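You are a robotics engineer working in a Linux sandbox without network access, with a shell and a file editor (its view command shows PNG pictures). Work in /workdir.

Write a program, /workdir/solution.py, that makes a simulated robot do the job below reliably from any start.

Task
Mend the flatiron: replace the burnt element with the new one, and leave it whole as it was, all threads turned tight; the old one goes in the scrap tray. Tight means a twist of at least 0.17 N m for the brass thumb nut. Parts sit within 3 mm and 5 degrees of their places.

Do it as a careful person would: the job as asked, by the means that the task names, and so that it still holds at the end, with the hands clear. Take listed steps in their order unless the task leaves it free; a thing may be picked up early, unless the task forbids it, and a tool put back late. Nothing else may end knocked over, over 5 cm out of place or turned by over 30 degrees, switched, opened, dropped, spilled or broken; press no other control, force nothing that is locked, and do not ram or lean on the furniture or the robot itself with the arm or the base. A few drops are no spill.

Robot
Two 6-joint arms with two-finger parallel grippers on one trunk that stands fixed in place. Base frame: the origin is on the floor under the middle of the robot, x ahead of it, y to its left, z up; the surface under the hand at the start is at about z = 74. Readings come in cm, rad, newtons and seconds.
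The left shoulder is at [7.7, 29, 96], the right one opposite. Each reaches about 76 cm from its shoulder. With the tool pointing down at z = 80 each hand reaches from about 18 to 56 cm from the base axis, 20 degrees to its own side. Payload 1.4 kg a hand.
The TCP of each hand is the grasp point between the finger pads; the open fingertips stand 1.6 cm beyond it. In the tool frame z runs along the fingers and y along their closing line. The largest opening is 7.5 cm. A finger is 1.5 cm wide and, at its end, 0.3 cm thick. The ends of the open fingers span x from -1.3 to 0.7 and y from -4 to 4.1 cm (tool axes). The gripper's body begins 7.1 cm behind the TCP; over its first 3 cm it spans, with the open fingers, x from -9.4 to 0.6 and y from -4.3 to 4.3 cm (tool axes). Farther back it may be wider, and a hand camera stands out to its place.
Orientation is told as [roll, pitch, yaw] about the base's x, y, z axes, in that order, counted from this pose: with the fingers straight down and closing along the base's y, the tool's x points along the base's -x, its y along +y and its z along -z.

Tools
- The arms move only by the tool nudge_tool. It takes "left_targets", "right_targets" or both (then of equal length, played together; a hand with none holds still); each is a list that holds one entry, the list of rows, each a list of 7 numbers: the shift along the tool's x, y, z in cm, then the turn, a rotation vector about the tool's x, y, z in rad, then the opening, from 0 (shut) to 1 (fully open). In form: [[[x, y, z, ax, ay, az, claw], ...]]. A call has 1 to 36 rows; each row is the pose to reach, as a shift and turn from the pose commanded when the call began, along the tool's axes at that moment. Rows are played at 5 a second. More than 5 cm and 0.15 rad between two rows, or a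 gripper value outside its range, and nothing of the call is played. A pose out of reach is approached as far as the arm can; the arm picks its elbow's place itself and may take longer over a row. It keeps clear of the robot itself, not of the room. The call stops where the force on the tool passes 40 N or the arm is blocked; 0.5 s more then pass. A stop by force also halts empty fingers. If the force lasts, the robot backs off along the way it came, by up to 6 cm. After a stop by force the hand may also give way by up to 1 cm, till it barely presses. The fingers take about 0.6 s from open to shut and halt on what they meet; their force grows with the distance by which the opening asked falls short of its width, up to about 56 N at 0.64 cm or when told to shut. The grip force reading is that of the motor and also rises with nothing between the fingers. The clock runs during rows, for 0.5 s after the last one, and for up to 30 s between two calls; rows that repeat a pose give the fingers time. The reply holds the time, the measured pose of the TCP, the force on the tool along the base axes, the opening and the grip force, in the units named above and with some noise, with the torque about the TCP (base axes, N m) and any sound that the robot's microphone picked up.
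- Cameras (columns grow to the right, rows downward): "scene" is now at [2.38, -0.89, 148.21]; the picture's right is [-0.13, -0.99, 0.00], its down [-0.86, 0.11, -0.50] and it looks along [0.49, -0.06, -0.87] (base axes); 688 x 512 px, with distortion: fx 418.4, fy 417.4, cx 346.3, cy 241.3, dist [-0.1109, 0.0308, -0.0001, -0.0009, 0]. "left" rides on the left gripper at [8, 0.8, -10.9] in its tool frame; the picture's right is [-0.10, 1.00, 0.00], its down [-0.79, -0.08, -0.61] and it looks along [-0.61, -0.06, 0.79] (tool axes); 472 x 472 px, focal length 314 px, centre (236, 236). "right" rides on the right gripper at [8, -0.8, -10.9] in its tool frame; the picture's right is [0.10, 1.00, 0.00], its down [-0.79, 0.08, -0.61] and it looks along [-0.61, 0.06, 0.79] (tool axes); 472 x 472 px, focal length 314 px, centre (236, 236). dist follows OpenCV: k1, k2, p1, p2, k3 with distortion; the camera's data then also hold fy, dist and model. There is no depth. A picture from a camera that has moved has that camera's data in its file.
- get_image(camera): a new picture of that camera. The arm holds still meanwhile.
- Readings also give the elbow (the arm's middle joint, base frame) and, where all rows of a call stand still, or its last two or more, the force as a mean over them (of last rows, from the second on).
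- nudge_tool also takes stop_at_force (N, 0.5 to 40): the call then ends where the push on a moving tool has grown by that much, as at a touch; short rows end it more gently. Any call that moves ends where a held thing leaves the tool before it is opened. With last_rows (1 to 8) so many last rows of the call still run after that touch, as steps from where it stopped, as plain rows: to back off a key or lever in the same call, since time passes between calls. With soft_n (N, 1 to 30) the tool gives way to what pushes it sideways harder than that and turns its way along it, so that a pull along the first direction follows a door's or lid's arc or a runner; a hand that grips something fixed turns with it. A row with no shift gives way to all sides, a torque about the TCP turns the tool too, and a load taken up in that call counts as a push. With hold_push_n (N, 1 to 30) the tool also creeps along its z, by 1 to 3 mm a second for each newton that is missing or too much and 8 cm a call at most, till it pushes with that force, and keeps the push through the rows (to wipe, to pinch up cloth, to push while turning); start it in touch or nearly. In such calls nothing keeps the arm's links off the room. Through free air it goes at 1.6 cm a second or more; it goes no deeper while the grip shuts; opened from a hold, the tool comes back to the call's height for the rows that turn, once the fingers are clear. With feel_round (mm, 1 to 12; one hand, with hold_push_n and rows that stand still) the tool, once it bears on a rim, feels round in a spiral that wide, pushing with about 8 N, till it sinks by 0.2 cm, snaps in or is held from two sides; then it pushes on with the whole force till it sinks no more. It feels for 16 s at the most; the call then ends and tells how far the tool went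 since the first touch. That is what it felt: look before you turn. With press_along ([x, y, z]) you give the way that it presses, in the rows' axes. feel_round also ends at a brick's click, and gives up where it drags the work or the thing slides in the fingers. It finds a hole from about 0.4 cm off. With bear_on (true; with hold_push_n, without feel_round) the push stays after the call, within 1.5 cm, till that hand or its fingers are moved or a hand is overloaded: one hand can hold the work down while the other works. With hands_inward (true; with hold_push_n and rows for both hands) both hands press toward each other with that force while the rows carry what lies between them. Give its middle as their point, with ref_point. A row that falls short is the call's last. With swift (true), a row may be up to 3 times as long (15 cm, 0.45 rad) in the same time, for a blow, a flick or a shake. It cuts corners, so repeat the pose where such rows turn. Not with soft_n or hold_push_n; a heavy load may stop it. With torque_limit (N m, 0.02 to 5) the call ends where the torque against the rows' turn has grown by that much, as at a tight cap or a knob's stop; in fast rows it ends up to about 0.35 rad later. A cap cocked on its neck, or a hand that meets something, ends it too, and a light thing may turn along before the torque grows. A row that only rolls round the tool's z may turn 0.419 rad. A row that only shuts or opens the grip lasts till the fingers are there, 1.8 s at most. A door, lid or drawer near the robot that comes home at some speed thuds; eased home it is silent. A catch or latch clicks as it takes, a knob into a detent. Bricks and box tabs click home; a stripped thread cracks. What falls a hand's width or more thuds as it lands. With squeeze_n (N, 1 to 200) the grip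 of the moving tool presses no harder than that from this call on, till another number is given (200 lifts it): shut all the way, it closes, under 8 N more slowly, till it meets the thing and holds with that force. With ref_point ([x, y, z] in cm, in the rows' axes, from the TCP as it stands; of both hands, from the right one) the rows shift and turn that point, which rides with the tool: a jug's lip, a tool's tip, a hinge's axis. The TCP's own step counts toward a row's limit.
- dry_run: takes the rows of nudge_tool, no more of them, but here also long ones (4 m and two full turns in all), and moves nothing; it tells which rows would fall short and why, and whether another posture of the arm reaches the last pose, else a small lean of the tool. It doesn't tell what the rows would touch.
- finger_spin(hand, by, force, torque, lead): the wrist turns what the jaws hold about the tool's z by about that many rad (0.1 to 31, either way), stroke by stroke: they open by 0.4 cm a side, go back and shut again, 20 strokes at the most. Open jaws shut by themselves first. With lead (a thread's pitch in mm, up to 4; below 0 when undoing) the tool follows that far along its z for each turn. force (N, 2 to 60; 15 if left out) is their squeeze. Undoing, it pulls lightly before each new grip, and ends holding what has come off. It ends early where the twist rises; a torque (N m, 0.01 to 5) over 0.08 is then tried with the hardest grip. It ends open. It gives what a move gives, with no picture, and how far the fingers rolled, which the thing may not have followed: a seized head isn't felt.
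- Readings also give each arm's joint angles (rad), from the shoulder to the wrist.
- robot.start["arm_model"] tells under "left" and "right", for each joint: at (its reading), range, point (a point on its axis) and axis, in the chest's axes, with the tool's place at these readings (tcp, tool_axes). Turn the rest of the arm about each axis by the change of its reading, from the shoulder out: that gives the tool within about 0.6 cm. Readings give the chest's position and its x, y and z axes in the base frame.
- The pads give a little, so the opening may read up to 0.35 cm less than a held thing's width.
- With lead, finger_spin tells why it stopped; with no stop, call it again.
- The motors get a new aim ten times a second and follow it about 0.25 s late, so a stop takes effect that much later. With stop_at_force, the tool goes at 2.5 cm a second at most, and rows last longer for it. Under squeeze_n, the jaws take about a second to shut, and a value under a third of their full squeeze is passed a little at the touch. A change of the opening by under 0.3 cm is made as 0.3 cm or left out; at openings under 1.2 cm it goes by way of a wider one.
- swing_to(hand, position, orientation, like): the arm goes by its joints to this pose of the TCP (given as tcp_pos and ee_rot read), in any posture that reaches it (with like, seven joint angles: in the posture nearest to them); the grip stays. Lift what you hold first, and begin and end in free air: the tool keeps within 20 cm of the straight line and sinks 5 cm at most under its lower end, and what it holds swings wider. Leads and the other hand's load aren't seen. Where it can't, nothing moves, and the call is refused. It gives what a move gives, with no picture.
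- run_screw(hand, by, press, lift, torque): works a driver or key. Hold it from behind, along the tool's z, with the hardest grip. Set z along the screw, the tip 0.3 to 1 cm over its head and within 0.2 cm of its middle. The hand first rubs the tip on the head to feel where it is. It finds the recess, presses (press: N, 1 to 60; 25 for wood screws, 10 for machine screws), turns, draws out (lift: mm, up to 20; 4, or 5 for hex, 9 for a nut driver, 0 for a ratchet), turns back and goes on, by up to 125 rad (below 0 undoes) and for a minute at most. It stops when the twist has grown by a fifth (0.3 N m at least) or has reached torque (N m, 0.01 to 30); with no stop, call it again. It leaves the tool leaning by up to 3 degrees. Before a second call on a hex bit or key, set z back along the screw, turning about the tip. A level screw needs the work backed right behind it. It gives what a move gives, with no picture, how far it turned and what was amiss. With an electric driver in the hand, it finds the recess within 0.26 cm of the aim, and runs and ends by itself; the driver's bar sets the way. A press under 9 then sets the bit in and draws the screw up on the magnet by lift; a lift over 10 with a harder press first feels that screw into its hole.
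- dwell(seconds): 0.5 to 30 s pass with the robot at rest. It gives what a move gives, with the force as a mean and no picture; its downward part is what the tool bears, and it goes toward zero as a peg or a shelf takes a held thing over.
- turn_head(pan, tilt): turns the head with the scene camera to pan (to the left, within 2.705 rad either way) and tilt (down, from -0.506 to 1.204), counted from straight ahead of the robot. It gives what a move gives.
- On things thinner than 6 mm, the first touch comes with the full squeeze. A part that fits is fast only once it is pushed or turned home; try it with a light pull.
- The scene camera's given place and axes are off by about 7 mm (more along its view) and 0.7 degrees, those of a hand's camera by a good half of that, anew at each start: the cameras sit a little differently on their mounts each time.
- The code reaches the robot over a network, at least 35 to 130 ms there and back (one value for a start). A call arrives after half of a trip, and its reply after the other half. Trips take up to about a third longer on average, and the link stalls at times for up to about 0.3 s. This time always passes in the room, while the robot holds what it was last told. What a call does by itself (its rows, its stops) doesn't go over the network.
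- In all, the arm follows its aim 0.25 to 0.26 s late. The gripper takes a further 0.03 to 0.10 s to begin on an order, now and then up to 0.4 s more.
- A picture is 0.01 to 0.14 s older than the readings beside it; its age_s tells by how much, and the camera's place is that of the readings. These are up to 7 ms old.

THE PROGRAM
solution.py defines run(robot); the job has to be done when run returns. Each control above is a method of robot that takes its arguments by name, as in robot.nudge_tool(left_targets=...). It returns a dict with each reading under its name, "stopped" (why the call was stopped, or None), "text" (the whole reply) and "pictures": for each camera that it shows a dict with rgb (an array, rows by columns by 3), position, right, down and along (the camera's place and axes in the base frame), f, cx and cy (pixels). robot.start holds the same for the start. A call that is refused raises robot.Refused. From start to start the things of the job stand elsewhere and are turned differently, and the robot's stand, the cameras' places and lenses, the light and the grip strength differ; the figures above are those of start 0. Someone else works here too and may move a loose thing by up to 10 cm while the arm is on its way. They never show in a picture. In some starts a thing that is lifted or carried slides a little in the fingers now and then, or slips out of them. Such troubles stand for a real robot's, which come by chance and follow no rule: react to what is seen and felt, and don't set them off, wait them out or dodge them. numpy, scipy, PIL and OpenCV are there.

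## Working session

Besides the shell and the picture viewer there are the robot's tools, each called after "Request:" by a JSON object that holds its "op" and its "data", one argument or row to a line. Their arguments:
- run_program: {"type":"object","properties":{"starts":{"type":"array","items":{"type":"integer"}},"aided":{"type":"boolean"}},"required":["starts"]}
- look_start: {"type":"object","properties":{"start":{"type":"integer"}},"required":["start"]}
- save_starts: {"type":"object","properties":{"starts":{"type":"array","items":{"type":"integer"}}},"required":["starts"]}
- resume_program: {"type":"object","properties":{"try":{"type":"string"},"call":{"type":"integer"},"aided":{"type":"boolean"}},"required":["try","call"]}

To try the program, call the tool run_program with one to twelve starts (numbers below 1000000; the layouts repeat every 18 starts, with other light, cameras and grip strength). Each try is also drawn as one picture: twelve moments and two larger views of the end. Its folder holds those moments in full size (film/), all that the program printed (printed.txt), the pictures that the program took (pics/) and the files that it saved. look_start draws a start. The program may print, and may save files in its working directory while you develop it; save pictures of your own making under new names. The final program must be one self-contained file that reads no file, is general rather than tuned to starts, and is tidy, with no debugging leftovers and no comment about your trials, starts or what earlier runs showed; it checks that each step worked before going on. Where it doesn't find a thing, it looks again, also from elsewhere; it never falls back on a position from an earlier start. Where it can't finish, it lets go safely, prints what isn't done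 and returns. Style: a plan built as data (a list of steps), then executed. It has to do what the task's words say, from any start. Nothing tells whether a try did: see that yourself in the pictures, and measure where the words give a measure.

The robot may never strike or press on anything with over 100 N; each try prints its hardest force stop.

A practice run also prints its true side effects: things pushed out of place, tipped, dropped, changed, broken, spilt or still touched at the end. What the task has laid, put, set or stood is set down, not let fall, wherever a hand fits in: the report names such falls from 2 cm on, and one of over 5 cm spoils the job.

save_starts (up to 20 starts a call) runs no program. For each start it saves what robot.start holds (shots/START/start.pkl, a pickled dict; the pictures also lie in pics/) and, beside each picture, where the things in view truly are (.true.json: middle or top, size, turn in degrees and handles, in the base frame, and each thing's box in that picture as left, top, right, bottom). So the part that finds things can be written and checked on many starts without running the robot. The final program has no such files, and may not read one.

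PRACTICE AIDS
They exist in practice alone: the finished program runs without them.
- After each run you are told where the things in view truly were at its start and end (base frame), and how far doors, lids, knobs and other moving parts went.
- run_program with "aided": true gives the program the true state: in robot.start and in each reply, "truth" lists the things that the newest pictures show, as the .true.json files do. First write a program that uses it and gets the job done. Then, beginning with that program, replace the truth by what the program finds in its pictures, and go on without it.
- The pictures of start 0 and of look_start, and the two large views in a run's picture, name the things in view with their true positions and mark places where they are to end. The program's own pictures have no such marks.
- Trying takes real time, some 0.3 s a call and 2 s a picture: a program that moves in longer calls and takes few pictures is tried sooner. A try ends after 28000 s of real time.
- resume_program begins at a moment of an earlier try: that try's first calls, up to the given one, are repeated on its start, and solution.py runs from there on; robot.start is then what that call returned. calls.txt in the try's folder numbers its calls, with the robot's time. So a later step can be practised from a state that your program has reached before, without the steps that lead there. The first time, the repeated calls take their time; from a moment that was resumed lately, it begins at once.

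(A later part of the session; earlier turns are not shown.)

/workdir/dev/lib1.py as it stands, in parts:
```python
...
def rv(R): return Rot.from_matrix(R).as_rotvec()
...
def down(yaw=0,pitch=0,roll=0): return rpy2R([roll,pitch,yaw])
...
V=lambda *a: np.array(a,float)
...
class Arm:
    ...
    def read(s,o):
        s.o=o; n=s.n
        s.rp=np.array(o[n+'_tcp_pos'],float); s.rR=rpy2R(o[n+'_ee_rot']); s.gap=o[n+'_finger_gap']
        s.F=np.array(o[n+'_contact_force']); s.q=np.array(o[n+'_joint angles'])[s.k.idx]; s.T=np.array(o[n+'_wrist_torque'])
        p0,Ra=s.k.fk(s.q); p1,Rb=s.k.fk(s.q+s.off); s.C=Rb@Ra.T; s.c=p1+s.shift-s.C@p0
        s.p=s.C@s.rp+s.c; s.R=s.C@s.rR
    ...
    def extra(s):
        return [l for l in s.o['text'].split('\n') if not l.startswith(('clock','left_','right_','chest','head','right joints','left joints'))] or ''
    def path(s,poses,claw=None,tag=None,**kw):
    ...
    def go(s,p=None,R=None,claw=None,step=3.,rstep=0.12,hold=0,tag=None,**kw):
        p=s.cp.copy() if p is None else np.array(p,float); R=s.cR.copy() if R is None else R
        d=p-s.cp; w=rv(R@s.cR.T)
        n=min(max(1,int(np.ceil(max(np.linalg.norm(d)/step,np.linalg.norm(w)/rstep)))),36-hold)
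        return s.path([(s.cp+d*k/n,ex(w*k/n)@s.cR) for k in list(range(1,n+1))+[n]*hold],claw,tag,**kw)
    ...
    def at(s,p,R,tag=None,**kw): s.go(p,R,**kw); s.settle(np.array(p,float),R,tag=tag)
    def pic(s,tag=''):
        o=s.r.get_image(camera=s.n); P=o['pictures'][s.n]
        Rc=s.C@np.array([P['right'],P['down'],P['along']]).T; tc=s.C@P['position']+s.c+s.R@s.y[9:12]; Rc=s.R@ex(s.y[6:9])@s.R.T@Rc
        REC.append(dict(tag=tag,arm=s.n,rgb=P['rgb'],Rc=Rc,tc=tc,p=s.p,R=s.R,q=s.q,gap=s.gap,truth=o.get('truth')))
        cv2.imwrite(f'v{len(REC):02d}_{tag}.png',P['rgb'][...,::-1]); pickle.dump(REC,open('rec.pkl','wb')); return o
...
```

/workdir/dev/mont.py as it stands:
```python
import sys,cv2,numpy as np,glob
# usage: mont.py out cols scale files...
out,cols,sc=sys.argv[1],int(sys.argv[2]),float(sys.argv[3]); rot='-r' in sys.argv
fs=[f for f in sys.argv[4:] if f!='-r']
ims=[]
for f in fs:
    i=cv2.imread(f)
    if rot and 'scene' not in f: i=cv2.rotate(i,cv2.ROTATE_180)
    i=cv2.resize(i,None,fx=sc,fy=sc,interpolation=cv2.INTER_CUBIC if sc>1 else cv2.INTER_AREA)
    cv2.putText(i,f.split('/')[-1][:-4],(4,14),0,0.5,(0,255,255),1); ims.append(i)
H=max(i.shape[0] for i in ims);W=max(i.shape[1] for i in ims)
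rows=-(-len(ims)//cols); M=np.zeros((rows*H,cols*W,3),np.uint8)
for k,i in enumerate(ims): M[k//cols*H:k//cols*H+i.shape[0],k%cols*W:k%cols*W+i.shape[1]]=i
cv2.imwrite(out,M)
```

View /workdir/view/m.png

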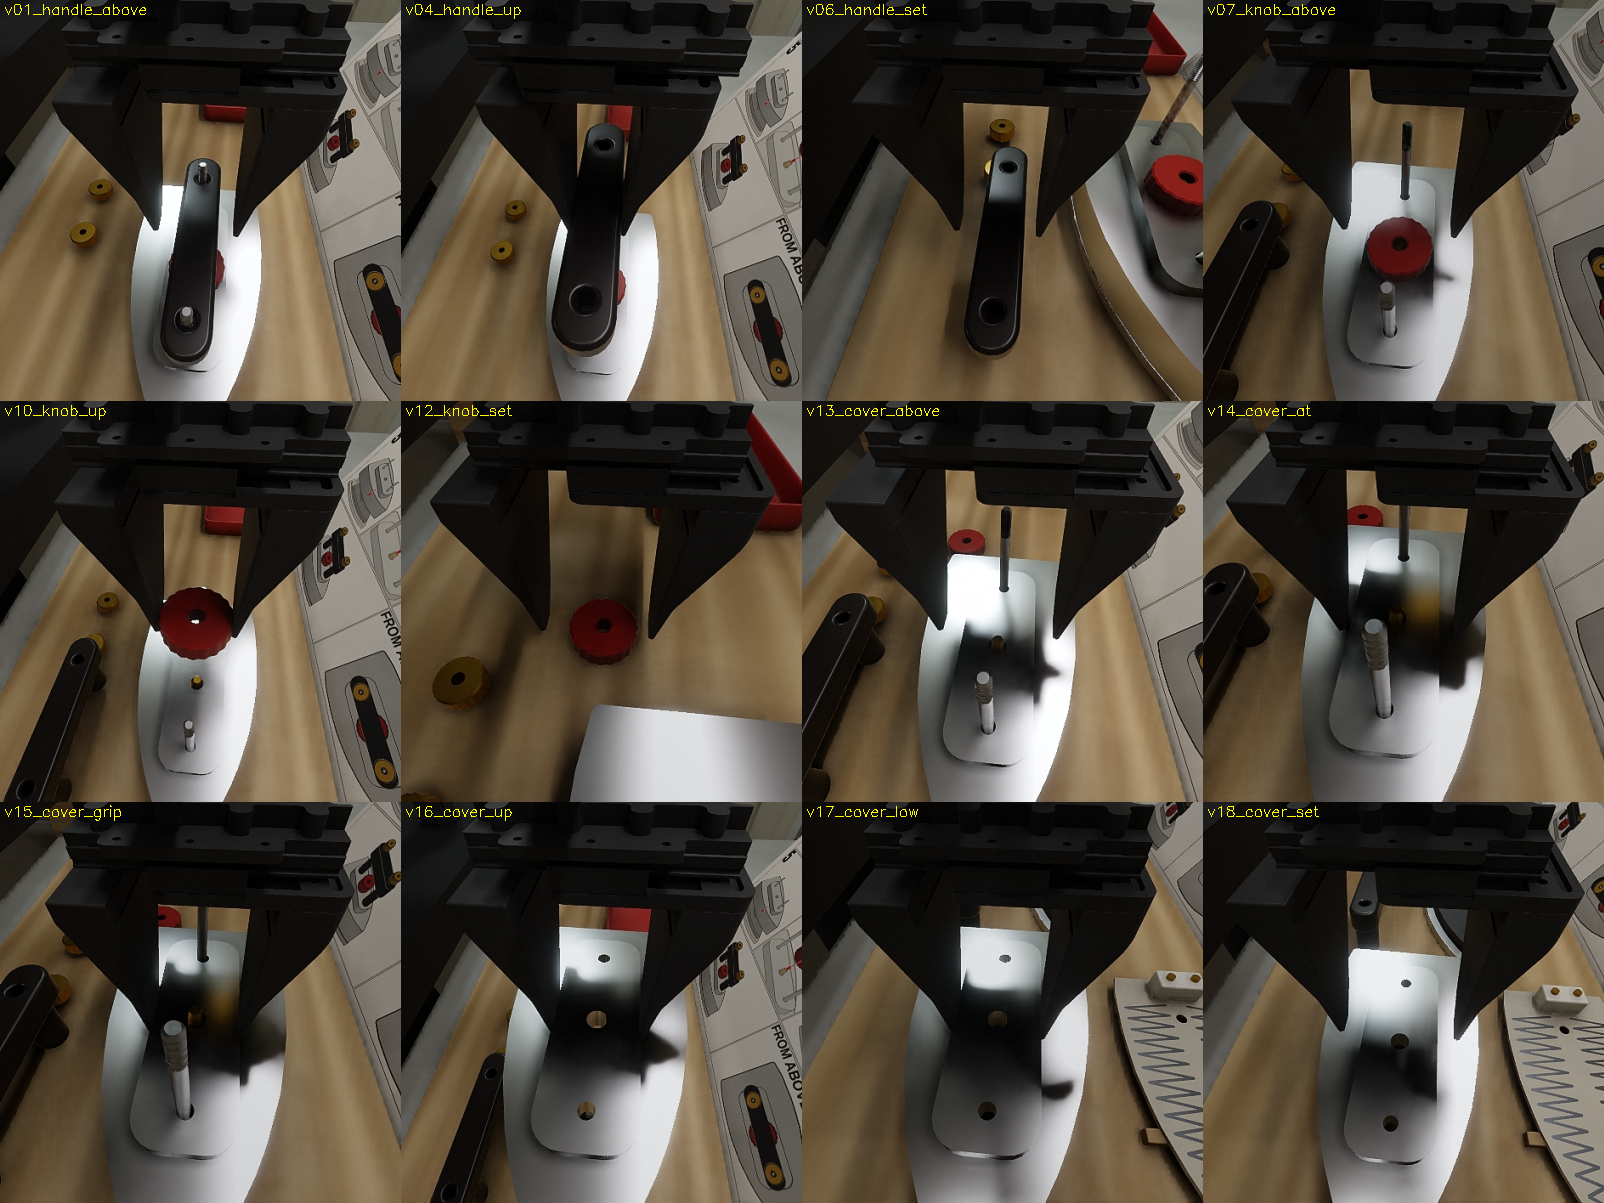

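```bash
cd /workdir; python dev/mont.py view/m.png 4 0.6 shots/{0,1,5,7,8,9,11,12,14,15,16,17}/pics/*scene.png; python - <<'E'
import json,glob
for s in range(18):
    T={}
    for f in glob.glob(f'/workdir/shots/{s}/pics/*.true.json'):
        d=json.load(open(f))
        d=d if isinstance(d,list) else d.get('things',d)
        for t in d: T[t['name']]=t
    g=lambda n:(T[n].get('centre') or T[n].get('top'),T[n]['yaw']) if n in T else None
    print(s,'board',g('iron repair board'),'iron',g('soleplate'),'new',g('new element'),'tray',g('scrap tray'),'leaf',g('iron leaflet'),[k for k in T if k not in('iron repair board','soleplate','new element','scrap tray','iron leaflet','scrap','chrome cover','red heat knob','black iron handle','brass thumb nut')])
E
```

```text
0 board ([34.2, -8.8, 74.8], -91.0) iron ([40.8, -5.1, 80.9], -92.0) new ([43.9, -39.2, 76.6], -91.0) tray ([43.5, 20.1, 76.3], -91.0) leaf ([59.9, -9.1, 87.3], -91.0) []
1 board ([39.5, -16.5, 74.8], -87.0) iron ([35.2, -12.1, 80.9], -50.0) new ([51.2, -46.2, 76.6], -87.0) tray ([46.9, 12.9, 76.3], -87.0) leaf ([65.2, -15.1, 87.3], -87.0) []
2 board ([34.0, -8.3, 74.8], -89.0) iron ([38.6, -1.7, 80.9], -89.0) new ([44.7, -38.4, 76.6], -89.0) tray ([42.3, 20.9, 76.3], -89.0) leaf ([59.7, -7.7, 87.3], -89.0) []
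3 board ([44.3, -7.5, 74.8], -87.0) iron ([41.1, -1.8, 80.9], -86.0) new ([55.8, -37.3, 76.6], -87.0) tray ([51.9, 21.9, 76.3], -87.0) leaf None []
4 board ([37.9, -6.7, 74.8], -88.0) iron ([43.9, -1.7, 80.9], -73.0) new ([49.1, -36.6, 76.6], -88.0) tray ([45.8, 22.6, 76.3], -88.0) leaf ([63.6, -5.7, 87.3], -88.0) []
5 board ([48.5, -16.7, 74.8], -93.0) iron ([42.3, -11.0, 80.9], -93.0) new ([57.0, -47.4, 76.6], -93.0) tray ([59.0, 11.9, 76.3], -93.0) leaf None []
6 board ([43.7, -17.6, 74.8], -88.0) iron ([42.1, -13.1, 80.9], -45.0) new ([54.9, -47.5, 76.6], -88.0) tray ([51.6, 11.7, 76.3], -88.0) leaf ([69.4, -16.6, 87.3], -88.0) []
7 board ([48.3, -17.6, 74.8], -90.0) iron ([49.0, -13.1, 80.9], -85.0) new ([58.3, -47.9, 76.6], -90.0) tray ([57.2, 11.4, 76.3], -90.0) leaf ([74.0, -17.5, 87.3], -90.0) []
8 board ([39.3, -1.7, 74.8], -94.0) iron ([45.9, 2.5, 80.9], -98.0) new ([47.0, -32.7, 76.6], -94.0) tray ([50.6, 26.5, 76.3], -94.0) leaf ([65.0, -3.7, 87.3], -94.0) []
9 board ([35.2, -16.6, 74.8], -87.0) iron ([40.5, -9.9, 80.9], -89.0) new ([46.7, -46.4, 76.6], -87.0) tray ([42.7, 12.8, 76.3], -87.0) leaf ([60.9, -15.4, 87.3], -87.0) []
10 board ([33.4, -18.4, 74.8], -90.0) iron ([39.9, -13.1, 80.9], -82.0) new ([43.5, -48.7, 76.6], -90.0) tray ([42.4, 10.6, 76.3], -90.0) leaf ([59.1, -18.4, 87.3], -90.0) []
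11 board ([35.2, -18.0, 74.8], -85.0) iron ([35.6, -12.2, 80.9], -72.0) new ([48.0, -47.3, 76.6], -85.0) tray ([41.6, 11.7, 76.3], -85.0) leaf ([60.9, -15.7, 87.3], -85.0) []
12 board ([39.5, -6.5, 74.8], -88.0) iron ([37.7, -0.8, 80.9], -77.0) new ([50.7, -36.4, 76.6], -88.0) tray ([47.3, 22.8, 76.3], -88.0) leaf ([65.2, -5.5, 87.3], -88.0) []
13 board ([37.5, -13.8, 74.8], -91.0) iron ([38.3, -8.5, 80.9], -104.0) new ([46.8, -44.3, 76.6], -91.0) tray ([47.2, 15.0, 76.3], -91.0) leaf ([63.2, -14.4, 87.3], -91.0) []
14 board ([42.7, -10.4, 74.8], -138.0) iron ([42.7, -3.7, 80.9], -140.0) new ([26.8, -38.0, 76.6], -138.0) tray None leaf ([59.8, -29.5, 87.3], -138.0) []
15 board ([42.6, -8.0, 74.8], -95.0) iron ([46.3, -3.3, 80.9], -101.0) new ([50.0, -39.1, 76.6], -95.0) tray ([54.1, 20.1, 76.3], -95.0) leaf ([68.3, -10.2, 87.3], -95.0) []
16 board ([40.4, -17.9, 74.8], -89.0) iron ([35.4, -7.0, 80.9], -89.0) new ([51.1, -48.0, 76.6], -89.0) tray ([48.7, 11.3, 76.3], -89.0) leaf ([66.1, -17.3, 87.3], -89.0) []
17 board ([51.8, -17.1, 74.8], -91.0) iron ([48.0, -12.2, 80.9], -81.0) new ([61.1, -47.6, 76.6], -91.0) tray ([61.5, 11.7, 76.3], -91.0) leaf None []
```

View /workdir/view/m.png

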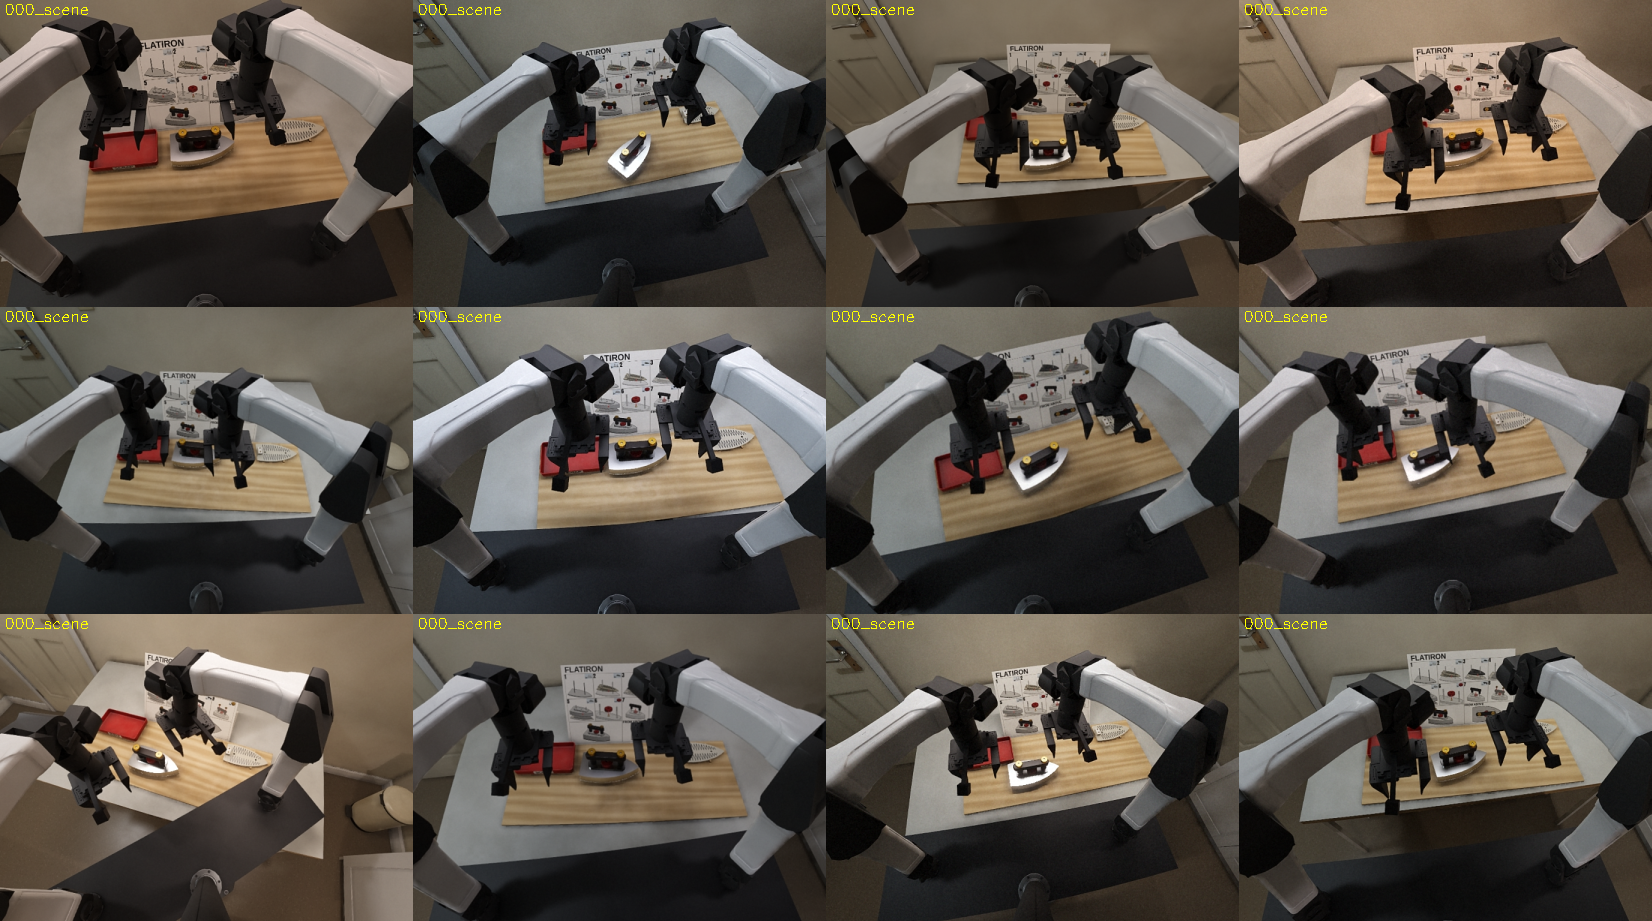

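```bash
cd /workdir; cat dev/e6.py; cut -c1-210 runs/007_start0/printed.txt | tail -32; cut -c1-210 runs/007_start0/printed.txt | head -40
```

```text
def run(robot):
    global IC,IR
    L=Arm(robot,'left'); A=Arm(robot,'right')
    L.go([25,35,100])
    R=down(IR+np.pi); p=iron(-1,0,85.3)
    A.go(iron(0,0,90),R,claw=.6); A.pic('above'); A.at(p,R,'at',step=1); A.pic('at')
    o=A.go(claw=0,squeeze_n=40,tag='grip'); truth(o,'sole'); A.pic('grip')
    for k in range(4): o=A.go(A.cp+[0,0,.7],tag='lift'); truth(o,'sole')
    o=A.go(A.cp+[-2,-13,0],step=1,tag='carry'); truth(o,'sole')
    o=A.go(A.cp+[0,0,-2.8],step=.5,tag='set'); truth(o,'sole')
    IC=IC+(A.p-p)*[1,1,0]; print('IC',IC)
    A.go(claw=.6,squeeze_n=20); A.go(A.cp+[0,0,5])
    for x,park in ((3.7,V(26,-12,0)),(-5.7,V(26,-6,0))):
        y0,y1=-1.3,2.0
        R=down(y0); p=iron(x,0,87.4)
        A.go(p+[0,0,3],R,claw=.5); A.at(p,R,'atnut',step=1); A.pic('atnut')
        for k in range(13):
            o=stroke(A,p,y0,y1,.05,tag='stroke'); p=p+[0,0,.05]; truth(o,'nut','sole')
        A.go(claw=0,tag='grip'); o=A.go(A.cp+[0,0,3],step=.5,tag='lift'); A.pic('lifted'); truth(o,'nut','sole')
        R=down(1.57); A.go(park+[0,0,90],R); A.at(park+[0,0,78],R); o=A.go(park+[0,0,76.5],step=.3,tag='down'); truth(o,'nut')
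        A.go(claw=.55); o=A.go(park+[0,0,91]); truth(o,'nut')
    A.at(iron(-1,0,90),down(IR+np.pi)); A.pic('handle')
   T brass thumb nut [37.9, -11.6, 86.7] [2.5, 2.5, 1.6] -35.0 0 [85.9, 87.5]
   T brass thumb nut [26.3, -11.3, 75.7] [2.5, 2.5, 1.6] -15.0 0 [74.9, 76.5]
stroke r t 239.2 484 p [ 38.05 -11.74  87.71] err [-0.18  0.05 -0.14] [ 0.2  0.5 -0.5] F [0.1 1.6 0.5] T [ 0.04  0.12 -0.03] gap 2.38 gf 16.6 
   T soleplate [37.7, -17.2, 80.9] [20.4, 10.8, 12.0] -92.0 0 [74.9, 86.9]
   T brass thumb nut [37.9, -11.6, 86.7] [2.5, 2.5, 1.6] 154.0 0 [85.9, 87.5]
   T brass thumb nut [26.3, -11.3, 75.7] [2.5, 2.5, 1.6] -15.0 0 [74.9, 76.5]
stroke r t 247.2 501 p [ 38.07 -11.77  87.75] err [-0.15  0.02 -0.15] [ 0.2  0.8 -1. ] F [-0.4 -0.2  1.4] T [ 0.05  0.07 -0.06] gap 2.38 gf 16.4 
   T soleplate [37.7, -17.2, 80.9] [20.4, 10.8, 12.0] -92.0 0 [74.9, 86.9]
   T brass thumb nut [37.9, -11.6, 86.8] [2.5, 2.5, 1.6] -21.0 0 [86.0, 87.6]
   T brass thumb nut [26.3, -11.3, 75.7] [2.5, 2.5, 1.6] -15.0 0 [74.9, 76.5]
stroke r t 255.3 518 p [ 38.07 -11.81  87.82] err [-0.15 -0.02 -0.13] [ 0.2  0.8 -0.8] F [-1.9  0.5  0.3] T [ 0.02 -0.08 -0.1 ] gap 2.4 gf 15.8 
   T soleplate [37.7, -17.2, 80.9] [20.4, 10.8, 12.0] -92.0 0 [74.9, 86.9]
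   T brass thumb nut [37.9, -11.6, 86.8] [2.5, 2.5, 1.6] 165.0 0 [86.0, 87.6]
   T brass thumb nut [26.3, -11.3, 75.7] [2.5, 2.5, 1.6] -15.0 0 [74.9, 76.5]
stroke r t 263.3 535 p [ 38.07 -11.76  87.91] err [-0.15  0.03 -0.09] [ 0.   0.4 -0.5] F [ 1.2  1.6 -0.8] T [0.02 0.02 0.  ] gap 2.41 gf 16.6 
   T soleplate [37.7, -17.2, 80.9] [20.4, 10.8, 12.0] -92.0 0 [74.9, 86.9]
   T brass thumb nut [37.9, -11.6, 86.9] [2.5, 2.5, 1.6] -6.0 1 [86.0, 87.7]
   T brass thumb nut [26.3, -11.3, 75.7] [2.5, 2.5, 1.6] -15.0 0 [74.9, 76.5]
stroke r t 271.4 552 p [ 38.05 -11.71  87.95] err [-0.17  0.08 -0.1 ] [-0.2  0.3 -0.4] F [ 2.2  1.  -0.2] T [-0.04  0.04  0.  ] gap 2.38 gf 16.3 
   T soleplate [37.7, -17.2, 80.9] [20.4, 10.8, 12.0] -92.0 0 [74.9, 86.9]
   T brass thumb nut [37.9, -11.6, 86.9] [2.5, 2.5, 1.6] -177.0 2 [86.1, 87.7]
   T brass thumb nut [26.3, -11.3, 75.7] [2.5, 2.5, 1.6] -15.0 0 [74.9, 76.5]
grip r t 276.8 559 p [ 37.97 -11.65  87.88] err [-0.25  0.14 -0.17] [-0.3  0.3  0.3] F [-0.8 -0.5 -0.4] T [0.04 0.01 0.01] gap 2.38 gf 16.0 
lift r t 278.6 563 p [ 37.91 -11.73  90.58] err [-0.32  0.05 -0.47] [-0.4  0.7  0.2] F [ 0.6  0.6 -0.8] T [ 0.   -0.03 -0.02] gap 2.38 gf 16.4 
   T soleplate [37.7, -17.2, 80.9] [20.4, 10.8, 12.0] -92.0 0 [74.9, 86.9]
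   T brass thumb nut [37.8, -11.7, 89.5] [2.5, 2.5, 1.6] -178.0 1 [88.7, 90.4]
   T brass thumb nut [26.3, -11.3, 75.7] [2.5, 2.5, 1.6] -15.0 0 [74.9, 76.5]
down r t 288.8 574 p [25.92 -5.84 76.91] err [-0.08  0.16  0.41] [ 0.3  0.  -0.1] F [-0.6  0.3  2.2] T [0.03 0.04 0.  ] gap 2.38 gf 15.8 
   T brass thumb nut [26.3, -5.4, 75.7] [2.5, 2.5, 1.6] -14.0 1 [74.9, 76.5]
   T brass thumb nut [26.3, -11.3, 75.7] [2.5, 2.5, 1.6] -15.0 0 [74.9, 76.5]
   T brass thumb nut [26.3, -5.4, 75.7] [2.5, 2.5, 1.6] -14.0 0 [74.9, 76.5]
   T brass thumb nut [26.3, -11.3, 75.7] [2.5, 2.5, 1.6] -15.0 0 [74.9, 76.5]
at 7 r t 12.7 7 p [40.82 -4.07 85.31] err [-0.04 -0.09 -0.32] [-0.2  0.2 -0.1] F [ 0.7  0.  -0.2] T [-0.01 -0.02  0.01] gap 4.5 gf 0.1 
grip r t 14.7 14 p [40.67 -4.05 85.36] err [-0.19 -0.08 -0.27] [-0.   0.5 -0. ] F [-0.9 -0.5 -0.1] T [0.08 0.03 0.03] gap 2.56 gf 33.5 
   T soleplate [40.8, -5.1, 80.9] [20.4, 10.8, 12.0] -92.0 0 [74.9, 86.9]
lift r t 15.6 18 p [40.6  -4.09 85.4 ] err [-0.25 -0.12 -0.94] [-0.1  0.6 -0. ] F [-0.8 -1.3 -4.1] T [-0.02 -0.03  0.04] gap 2.56 gf 33.3 
   T soleplate [40.8, -5.1, 80.9] [20.4, 10.8, 12.0] -92.0 0 [74.9, 86.9]
lift r t 16.4 21 p [40.55 -4.1  85.45] err [-0.3  -0.12 -1.59] [-0.6  1.   0. ] F [ 0.1 -1.6 -6.9] T [-0.1   0.06  0.06] gap 2.56 gf 33.8 
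   T soleplate [40.8, -5.1, 80.9] [20.4, 10.8, 12.0] -92.0 0 [74.9, 86.9]
lift r t 17.2 25 p [40.5  -4.09 85.51] err [-0.35 -0.12 -2.23] [-0.6  1.2 -0.1] F [-1.2 -1.5 -9.6] T [-0.16 -0.1   0.03] gap 2.56 gf 33.8 
   T soleplate [40.7, -5.1, 80.9] [20.4, 10.8, 12.0] -92.0 0 [74.9, 86.9]
lift r t 18.0 29 p [40.35 -4.08 85.6 ] err [-0.5  -0.1  -2.83] [-0.6  2.2 -0.1] F [ -1.8  -1.1 -10.3] T [ 0.   -0.1   0.03] gap 2.56 gf 33.2 
   T soleplate [40.5, -5.0, 81.0] [20.4, 10.8, 12.0] -92.0 1 [74.9, 87.1]
carry r t 21.6 46 p [ 38.12 -16.56  85.8 ] err [-0.74  0.41 -2.64] [0.3 3.  0.3] F [  2.    2.2 -11.2] T [-0.07 -0.09 -0.02] gap 2.54 gf 33.3 
   T soleplate [37.9, -17.3, 81.1] [20.4, 10.8, 12.0] -92.0 2 [74.8, 87.4]
set r t 23.4 54 p [ 38.08 -16.49  85.45] err [-0.78  0.49 -0.18] [0.1 2.  0.4] F [-2.6  3.   1.1] T [-0.3  -0.29  0.  ] gap 2.54 gf 32.9 
   T soleplate [37.7, -17.2, 80.9] [20.4, 10.8, 12.0] -92.0 0 [74.9, 87.0]
IC [ 38.05 -17.49   0.  ]
atnut 1 r t 33.4 63 p [ 37.96 -21.18  87.36] err [0.03 0.06 0.15] [-0.2 -0.   0.6] F [ 0.3 -0.8  0.2] T [ 0.01  0.   -0.02] gap 3.74 gf 0.1 
stroke r t 38.4 79 p [ 37.9  -21.15  87.31] err [-0.04  0.03 -0.14] [ 0.2  0.8 -1. ] F [-0.1 -0.2 -0.4] T [ 0.11 -0.13 -0.04] gap 2.38 gf 16.7 
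   T soleplate [37.7, -17.2, 80.9] [20.4, 10.8, 12.0] -92.0 0 [74.9, 86.9]
   T brass thumb nut [37.9, -11.6, 86.3] [2.5, 2.5, 1.6] -92.0 0 [85.5, 87.1]
   T brass thumb nut [37.6, -21.0, 86.3] [2.5, 2.5, 1.6] 96.0 0 [85.5, 87.1]
stroke r t 46.4 97 p [ 37.98 -21.31  87.39] err [ 0.04 -0.12 -0.11] [ 0.2  0.2 -0.4] F [2.1 0.4 0.7] T [ 0.03  0.16 -0.02] gap 2.38 gf 17.0 
   T soleplate [37.7, -17.2, 80.9] [20.4, 10.8, 12.0] -92.0 0 [74.9, 86.9]
   T brass thumb nut [37.9, -11.6, 86.3] [2.5, 2.5, 1.6] -92.0 0 [85.5, 87.1]
   T brass thumb nut [37.6, -21.0, 86.4] [2.5, 2.5, 1.6] -80.0 0 [85.6, 87.2]
stroke r t 54.4 114 p [ 37.93 -21.23  87.43] err [-0.01 -0.05 -0.12] [ 0.   0.6 -0.6] F [-0.6 -0.1  0.2] T [ 0.   -0.09 -0.04] gap 2.41 gf 16.5 
   T soleplate [37.7, -17.2, 80.9] [20.4, 10.8, 12.0] -92.0 0 [74.9, 86.9]
   T brass thumb nut [37.9, -11.6, 86.3] [2.5, 2.5, 1.6] -92.0 0 [85.5, 87.1]
   T brass thumb nut [37.6, -21.0, 86.4] [2.5, 2.5, 1.6] 106.0 0 [85.6, 87.2]
stroke r t 62.6 130 p [ 37.95 -21.27  87.52] err [ 0.   -0.08 -0.08] [-0.1  0.2 -0.8] F [0.2 0.9 0.5] T [ 0.02  0.12 -0.04] gap 2.42 gf 17.1 
   T soleplate [37.7, -17.2, 80.9] [20.4, 10.8, 12.0] -92.0 0 [74.9, 86.9]
   T brass thumb nut [37.9, -11.6, 86.3] [2.5, 2.5, 1.6] -92.0 0 [85.5, 87.1]
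   T brass thumb nut [37.6, -21.0, 86.5] [2.5, 2.5, 1.6] -66.0 0 [85.7, 87.3]
stroke r t 70.7 148 p [ 37.97 -21.24  87.59] err [ 0.02 -0.06 -0.06] [ 0.   0.  -0.6] F [0.7 0.7 2.7] T [-0.06  0.13 -0.04] gap 2.39 gf 16.5 
   T soleplate [37.7, -17.2, 80.9] [20.4, 10.8, 12.0] -92.0 0 [74.9, 86.9]
   T brass thumb nut [37.9, -11.6, 86.3] [2.5, 2.5, 1.6] -92.0 0 [85.5, 87.1]
   T brass thumb nut [37.6, -21.0, 86.5] [2.5, 2.5, 1.6] 124.0 0 [85.7, 87.3]
stroke r t 78.7 166 p [ 37.95 -21.22  87.59] err [ 0.   -0.03 -0.11] [-0.   0.6 -0.8] F [-0.9  0.4 -0.6] T [ 0.05 -0.12 -0.04] gap 2.38 gf 16.5 
   T soleplate [37.7, -17.2, 80.9] [20.4, 10.8, 12.0] -92.0 0 [74.9, 86.9]
   T brass thumb nut [37.9, -11.6, 86.3] [2.5, 2.5, 1.6] -92.0 0 [85.5, 87.1]
```

```bash
cd /workdir; cat > dev/e12.py <<'E'
def rep(A,o,tag):
    t=o['truth']; n=min([k for k in t if 'nut' in k['name']],key=lambda k:np.linalg.norm(A.p-k['centre'])); s=[k for k in t if 'sole' in k['name']]
    print(tag,'t',o['clock'],'p',A.p,'e',A.p-A.cp,'rot',np.degrees(rv(A.R@A.cR.T)).round(1),'yaw',round(np.degrees(o['right_ee_rot'][2]),1),'F',A.F,'T',A.T,'g',A.gap,o['right_gripper_force'],'nut',n['centre'],n['yaw'],n['tilt'],'sole',[(k['centre'],k['yaw']) for k in s],A.extra(),flush=True)
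def run(robot):
    A=Arm(robot,'right'); R=down(1.57); p=V(25.95,-5.85,76.95)
    A.go(V(25.95,-5.85,90),R,claw=.55); A.at(p+[0,0,3],R); A.pic('above'); A.at(p,R,step=.5); A.pic('at'); rep(A,A.go(claw=0,squeeze_n=20),'grip')
    A.go(p+[0,0,14]); A.pic('up'); R=down(2.0); p=V(38.0,-11.72,89.2); A.go(p+[0,0,1.5],R); A.pic('over')
    for d in [(.25,0),(-.25,0),(0,.25),(0,-.25),(.12,0),(-.12,0),(0,0),(0,0),(.05,0),(0,.1)]:
        A.at(p+V(*d,0),R); rep(A,A.o,f'hover {d}')
        rep(A,A.go(A.cp-[0,0,1.5],step=.3),' down')
        if d[0]**2+d[1]**2<.012 and A.p[2]<88.4: break
        A.go(A.cp+[0,0,1.8],step=.5)
    A.pic('on'); p=A.cp.copy(); p[2]=A.p[2]-.3; y0,y1=2.0,-1.3
    for k in range(15):
        n=10
        A.go(claw=0,squeeze_n=9)
        o=A.path([(p+[0,0,-.05*j/n],down(y0+(y1-y0)*j/n)) for j in range(1,n+1)],swift=True); rep(A,o,f'stroke {k}')
        if k<12: p=p-[0,0,.05]
        A.go(claw=.45)
        A.path([(p,down(y1+(y0-y1)*j/n)) for j in range(1,n+1)],swift=True)
    A.pic('seated'); A.go(p+[0,0,.2],down(1.5)); rep(A,A.go(claw=0,squeeze_n=200),'grip')
    A.go(A.cp-[0,0,1.5])
    for k in range(24):
        rep(A,A.go(R=down(1.5-.03*(k+1)),hold=2),f'tight {k}')
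    A.go(claw=.5); A.go(A.cp+[0,0,5]); A.pic('end')
E
cat dev/lib1.py dev/e12.py > solution.py
```

```text
(no output)
```

Request:
{"op": "resume_program", "data": {
  "try": "007_start0",
  "call": 168,
  "aided": true
}}

```text
start 0: the program ran to its end; ended at 554 s after 180 calls; force stops 0; side effects: di nut0 on the floor; picture: runs/013_start0/film.png
truly, at the start (base frame, cm): soleplate middle [40.8, -5.1, 80.9], turned -92.0 degrees; new element middle [43.9, -39.2, 76.6], turned -91.0 degrees; chrome cover middle [40.8, -5.1, 78.0], turned -92.0 degrees; red heat knob middle [40.8, -4.1, 80.9], turned -92.0 degrees; black iron handle middle [40.8, -3.9, 82.9], turned -92.0 degrees; brass thumb nut middle [40.9, 0.6, 86.3], turned -92.0 degrees; brass thumb nut middle [40.7, -8.8, 86.3], turned -92.0 degrees; scrap top [43.5, 20.1, 75.3], turned -91.0 degrees; iron repair board middle [34.2, -8.8, 74.8], turned -91.0 degrees; scrap tray middle [43.5, 20.1, 76.3], turned -91.0 degrees; iron leaflet middle [59.9, -9.1, 87.3], turned -91.0 degrees
truly, at the end (base frame, cm): soleplate middle [37.8, -17.2, 80.9], turned -92.0 degrees; new element middle [43.9, -39.2, 76.6], turned -91.0 degrees; chrome cover middle [37.8, -17.2, 78.0], turned -93.0 degrees; red heat knob middle [37.9, -16.2, 80.9], turned -92.0 degrees; black iron handle middle [37.9, -16.0, 82.9], turned -92.0 degrees; brass thumb nut middle [26.3, -11.3, 75.7], turned -15.0 degrees; scrap top [43.5, 20.1, 75.3], turned -91.0 degrees; iron repair board middle [34.2, -8.8, 74.8], turned -91.0 degrees; iron leaflet middle [59.9, -9.1, 87.3], turned -91.0 degrees; scrap tray middle [43.5, 20.1, 76.3], turned -91.0 degrees
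.4 -1.   0.6] yaw 62.6 F [ 0.3 -0.2  5.6] T [-0.04  0.03  0.02] g 0.0 39.2 nut [26.3, -11.3, 75.7] -15.0 0 sole [([37.8, -17.2, 80.9], -92.0)] 
tight 13 t 539.7 p [ 38.22 -11.55  88.47] e [ 0.13 -0.02  1.31] rot [ 0.4 -1.1  0.4] yaw 60.6 F [-1.   0.1  5.7] T [-0.01  0.03  0.02] g 0.0 39.8 nut [26.3, -11.3, 75.7] -15.0 0 sole [([37.8, -17.2, 80.9], -92.0)] 
tight 14 t 541.1 p [ 38.24 -11.56  88.48] e [ 0.15 -0.03  1.31] rot [ 0.2 -1.   0.4] yaw 58.9 F [-1.1  1.5  5.8] T [-0.03  0.04  0.04] g 0.0 40.0 nut [26.3, -11.3, 75.7] -15.0 0 sole [([37.8, -17.2, 80.9], -92.0)] 
tight 15 t 542.3 p [ 38.24 -11.55  88.47] e [ 0.15 -0.02  1.31] rot [ 0.  -1.2  0.7] yaw 57.5 F [1.2 1.4 7. ] T [-0.07  0.04  0.02] g 0.0 39.4 nut [26.3, -11.3, 75.7] -15.0 0 sole [([37.8, -17.2, 80.9], -92.0)] 
tight 16 t 543.5 p [ 38.24 -11.57  88.46] e [ 0.15 -0.04  1.3 ] rot [ 0.3 -1.1  0.7] yaw 55.8 F [-0.7  0.1  6.1] T [ 0.   -0.01  0.02] g 0.0 39.2 nut [26.3, -11.3, 75.7] -15.0 0 sole [([37.8, -17.2, 80.9], -92.0)] 
tight 17 t 544.7 p [ 38.25 -11.58  88.47] e [ 0.16 -0.05  1.31] rot [ 0.3 -1.2  0.3] yaw 53.7 F [-0.6  1.1  6.6] T [-0.03 -0.02  0.02] g 0.0 39.7 nut [26.3, -11.3, 75.7] -15.0 0 sole [([37.8, -17.2, 80.9], -92.0)] 
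tight 18 t 545.9 p [ 38.25 -11.58  88.47] e [ 0.16 -0.05  1.3 ] rot [ 0.1 -1.   0.7] yaw 52.3 F [-0.5  0.1  4.9] T [-0.05  0.02  0.  ] g 0.0 39.9 nut [26.3, -11.3, 75.7] -15.0 0 sole [([37.8, -17.2, 80.9], -92.0)] 
tight 19 t 547.1 p [ 38.27 -11.59  88.46] e [ 0.18 -0.06  1.3 ] rot [ 0.3 -1.1  0.7] yaw 50.6 F [-0.3  1.   6. ] T [-0.04  0.02  0.04] g 0.0 39.5 nut [26.3, -11.3, 75.7] -15.0 0 sole [([37.8, -17.2, 80.9], -92.0)] 
tight 20 t 548.3 p [ 38.25 -11.59  88.45] e [ 0.15 -0.06  1.29] rot [ 0.4 -1.1  0.6] yaw 48.8 F [-1.2 -0.7  6.5] T [-0.03  0.01  0.02] g 0.0 40.0 nut [26.3, -11.3, 75.7] -15.0 0 sole [([37.8, -17.2, 80.9], -92.0)] 
tight 21 t 549.5 p [ 38.24 -11.6   88.45] e [ 0.15 -0.07  1.28] rot [ 0.1 -1.2  0.5] yaw 46.9 F [-0.3 -0.4  6. ] T [-0.03 -0.01  0.02] g 0.0 39.6 nut [26.3, -11.3, 75.7] -15.0 0 sole [([37.8, -17.2, 80.9], -92.0)] 
tight 22 t 550.6 p [ 38.25 -11.61  88.44] e [ 0.16 -0.08  1.28] rot [ 0.3 -1.1  0.7] yaw 45.5 F [0.2 0.9 6.7] T [-0.02  0.03  0.04] g 0.0 39.9 nut [26.3, -11.3, 75.7] -15.0 0 sole [([37.8, -17.2, 80.9], -92.0)] 
tight 23 t 551.9 p [ 38.26 -11.62  88.45] e [ 0.17 -0.09  1.29] rot [ 0.3 -1.1  0.2] yaw 43.3 F [0.  1.1 7.1] T [-0.01  0.    0.04] g 0.0 39.9 nut [26.3, -11.3, 75.7] -15.0 0 sole [([37.8, -17.2, 80.9], -92.0)]
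```

```bash
cd /workdir; cut -c1-215 runs/013_start0/printed.txt | head -25;  python dev/mont.py view/m.png 4 0.85 -r runs/013_start0/v0[2-5]*.png
```

```text
grip t 311.0 p [25.92 -5.94 76.89] e [ 0.    0.04 -0.06] rot [ 0.1  0.4 -0.3] yaw 88.2 F [-0.1 -0.6  0.2] T [ 0.05  0.02 -0.03] g 2.39 16.3 nut [26.3, -5.4, 75.7] -14.0 1 sole [([37.7, -17.2, 80.9], -92.0)] 
hover (0.25, 0) t 318.4 p [ 38.26 -11.73  89.13] e [ 0.03  0.1  -0.07] rot [0.3 0.3 0.1] yaw 113.1 F [-0.4 -0.8  0.1] T [0.04 0.   0.03] g 2.39 16.7 nut [38.1, -11.5, 88.2] 11.0 1 sole [([37.7, -17.2, 80.9], -92.0)]
 down t 320.0 p [ 38.23 -11.73  88.58] e [0.   0.1  0.88] rot [0.5 0.1 0. ] yaw 113.1 F [-0.2  1.8  5.8] T [0.01 0.08 0.03] g 2.39 16.7 nut [38.0, -11.5, 87.7] 11.0 1 sole [([37.7, -17.2, 80.9], -92.0)] 
hover (-0.25, 0) t 327.9 p [ 37.81 -11.79  89.23] e [-0.13 -0.02 -0.07] rot [ 0.4  0.3 -0.1] yaw 113.0 F [0.  0.5 0.2] T [0.   0.03 0.  ] g 2.38 16.4 nut [37.6, -11.4, 88.3] 11.0 1 sole [([37.7, -17.2, 80.9], -92.0)
 down t 329.5 p [ 37.86 -11.66  88.56] e [-0.07  0.1   0.77] rot [0.5 0.2 0.1] yaw 113.1 F [-1.2 -0.7  5.5] T [0.02 0.03 0.01] g 2.39 17.0 nut [37.6, -11.4, 87.7] 11.0 1 sole [([37.7, -17.2, 80.9], -92.0)] 
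hover (0, 0.25) t 331.6 p [ 37.97 -11.51  89.18] e [-0.03 -0.04 -0.02] rot [ 0.2  0.1 -0.1] yaw 112.8 F [-0.9 -0.4 -0.3] T [0.01 0.01 0.01] g 2.39 16.9 nut [37.8, -11.2, 88.3] 10.0 1 sole [([37.7, -17.2, 80.9], -92.
 down t 333.3 p [ 38.06 -11.42  88.56] e [0.06 0.05 0.86] rot [ 0.4 -0.3 -0.3] yaw 112.7 F [-1.4  0.5  5.5] T [-0.03  0.04 -0.03] g 2.39 16.2 nut [37.9, -11.1, 87.7] 10.0 1 sole [([37.7, -17.2, 80.9], -92.0)] 
hover (0, -0.25) t 339.5 p [ 37.94 -11.92  89.19] e [-0.15  0.03 -0.4 ] rot [ 0.1  0.7 -0. ] yaw 112.9 F [-0.4 -0.4 -1.5] T [0.   0.02 0.03] g 2.39 17.2 nut [37.8, -11.7, 88.3] 10.0 0 sole [([37.7, -17.2, 80.9], -92
 down t 341.1 p [ 38.07 -11.86  88.22] e [-0.02  0.09  0.13] rot [ 0.4  0.1 -0. ] yaw 112.9 F [ 0.3 -0.6  0.4] T [0.02 0.03 0.01] g 2.39 16.6 nut [37.9, -11.6, 87.3] 10.0 1 sole [([37.7, -17.2, 80.9], -92.0)] 
hover (0.12, 0) t 347.4 p [ 38.12 -11.7   89.16] e [-0.   -0.05 -0.22] rot [ 0.2  0.3 -0.1] yaw 113.0 F [ 0.1 -1.3 -0.9] T [ 0.02 -0.02  0.05] g 2.39 15.8 nut [38.0, -11.5, 88.3] 10.0 0 sole [([37.7, -17.2, 80.9], -
 down t 349.1 p [ 38.18 -11.68  88.55] e [ 0.05 -0.03  0.67] rot [ 0.4  0.1 -0.2] yaw 112.9 F [0.1 1.9 6.5] T [ 0.05  0.1  -0.02] g 2.39 16.4 nut [38.0, -11.4, 87.7] 11.0 0 sole [([37.7, -17.2, 80.9], -92.0)] 
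hover (-0.12, 0) t 353.6 p [ 37.86 -11.68  89.14] e [ 0.01 -0.12 -0.4 ] rot [ 0.1  0.5 -0. ] yaw 112.9 F [ 1.3  1.  -0.1] T [-0.02  0.    0.  ] g 2.39 16.5 nut [37.7, -11.4, 88.2] 10.0 0 sole [([37.7, -17.2, 80.9], 
 down t 355.2 p [ 37.93 -11.53  88.59] e [0.08 0.03 0.55] rot [ 0.4  0.  -0.1] yaw 112.9 F [-0.5  1.   3.6] T [0.   0.07 0.02] g 2.39 16.8 nut [37.8, -11.3, 87.7] 10.0 1 sole [([37.7, -17.2, 80.9], -92.0)] 
hover (0, 0) t 357.5 p [ 37.96 -11.7   89.19] e [-0.04  0.02 -0.01] rot [ 0.1  0.  -0. ] yaw 112.9 F [0.3 1.1 0.9] T [ 0.    0.03 -0.03] g 2.39 16.6 nut [37.7, -11.3, 88.3] 10.0 0 sole [([37.7, -17.2, 80.9], -92.0)]
 down t 359.1 p [ 38.   -11.62  88.53] e [-0.    0.1   0.83] rot [ 0.1 -0.1 -0. ] yaw 112.9 F [0.1 0.8 7.6] T [0.   0.06 0.01] g 2.39 16.5 nut [37.8, -11.3, 87.7] 10.0 0 sole [([37.7, -17.2, 80.9], -92.0)] 
hover (0, 0) t 367.2 p [ 37.99 -11.74  89.29] e [-0.1  -0.06 -0.16] rot [0.4 0.5 0. ] yaw 113.1 F [-0.2 -0.2  0. ] T [-0.01  0.04 -0.01] g 2.39 16.8 nut [37.8, -11.4, 88.4] 11.0 0 sole [([37.8, -17.2, 80.9], -92.0)]
 down t 368.8 p [ 38.07 -11.62  88.57] e [-0.01  0.06  0.61] rot [ 0.5  0.2 -0.1] yaw 113.0 F [-0.6  0.4  4.5] T [0.01 0.03 0.01] g 2.39 16.5 nut [37.9, -11.3, 87.7] 11.0 0 sole [([37.8, -17.2, 80.9], -92.0)] 
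hover (0.05, 0) t 373.4 p [ 38.08 -11.66  89.24] e [-0.11  0.01 -0.37] rot [0.2 0.5 0.1] yaw 113.0 F [-1.1  0.2 -0.6] T [-0.02 -0.03  0.02] g 2.39 16.7 nut [37.9, -11.3, 88.3] 11.0 0 sole [([37.8, -17.2, 80.9], -92.
 down t 375.0 p [ 38.19 -11.53  88.55] e [-0.    0.13  0.45] rot [0.4 0.  0.1] yaw 113.0 F [-1.2  1.4  4.4] T [0.   0.03 0.02] g 2.39 16.3 nut [38.0, -11.2, 87.7] 10.0 0 sole [([37.8, -17.2, 80.9], -92.0)] 
hover (0, 0.1) t 381.2 p [ 38.02 -11.6   89.26] e [-0.07 -0.07 -0.34] rot [ 0.5  0.5 -0.2] yaw 112.6 F [-0.7 -0.9 -0.6] T [ 0.01 -0.01  0.01] g 2.39 16.4 nut [37.9, -11.3, 88.4] 10.0 0 sole [([37.8, -17.2, 80.9], -9
 down t 382.8 p [ 38.13 -11.56  88.57] e [ 0.04 -0.04  0.46] rot [ 0.5 -0.  -0.3] yaw 112.5 F [-0.4 -0.3  5.1] T [0.   0.06 0.02] g 2.39 16.1 nut [37.9, -11.3, 87.7] 10.0 1 sole [([37.8, -17.2, 80.9], -92.0)] 
stroke 0 t 388.4 p [ 37.97 -11.57  88.7 ] e [-0.12 -0.04 -0.31] rot [0.  0.5 0.2] yaw -75.9 F [ 0.6  0.6 -0.7] T [ 0.01 -0.02  0.04] g 2.39 12.0 nut [37.8, -11.5, 87.8] -178.0 2 sole [([37.8, -17.2, 80.9], -92.0)] 
stroke 1 t 396.0 p [ 38.42 -11.44  88.83] e [ 0.32  0.09 -0.13] rot [ 0.3 -0.6  0.1] yaw -76.0 F [ 1.2  0.4 -0.8] T [-0.02  0.08  0.  ] g 2.57 8.8 nut [38.1, -10.9, 87.4] 48.0 38 sole [([37.8, -17.2, 80.9], -92.0)] 
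None r t 402.5 148 p [ 38.07 -11.58  88.81] err [-0.02 -0.05 -0.15] [-0.   0.4 -0.2] F [-0.3 -1.4 -0.1] T [0.02 0.   0.01] gap 0.0 gf 42.7 ['heard: thud, thud']
stroke 2 t 405.1 p [ 38.12 -11.48  88.69] e [ 0.03  0.05 -0.23] rot [-0.1  0.5  0.2] yaw -75.9 F [-0.6 -0.3 -0.1] T [ 0.03  0.02 -0.03] g 0.0 43.4 nut [26.3, -11.3, 75.7] -15.0 0 sole [([37.8, -17.2, 80.9], -92.0)] 
```

View /workdir/view/m.png

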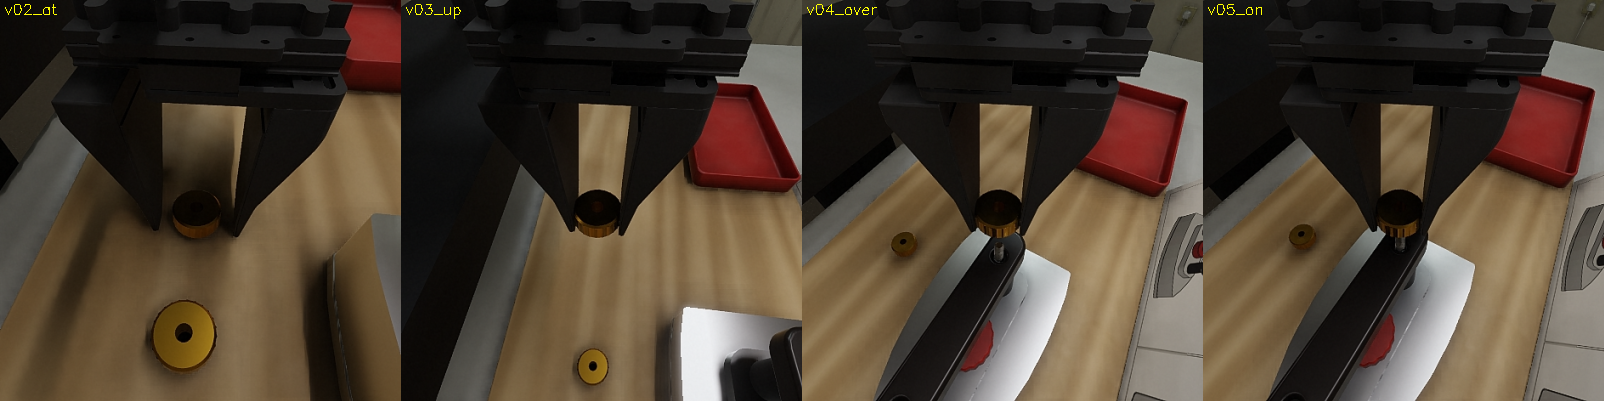

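```bash
cd /workdir
python - <<'E'
s=open('dev/e12.py').read()
s=s.replace("p=V(38.0,-11.72,89.2)","p=V(38.0,-11.92,88.9)").replace("[(.25,0),(-.25,0),(0,.25),(0,-.25),(.12,0),(-.12,0),(0,0),(0,0),(.05,0),(0,.1)]","[(0,0),(0,0),(0,-.08),(.06,0),(-.06,0),(0,.06)]*2")
s=s.replace("if d[0]**2+d[1]**2<.012 and A.p[2]<88.4: break\n        A.go(A.cp+[0,0,1.8],step=.5)","if A.p[2]<88.3: break\n        A.go(A.cp+[0,0,1.8],step=.5)\n    else: return")
open('dev/e12.py','w').write(s)
E
cat dev/lib1.py dev/e12.py > solution.py
```

```text
(no output)
```

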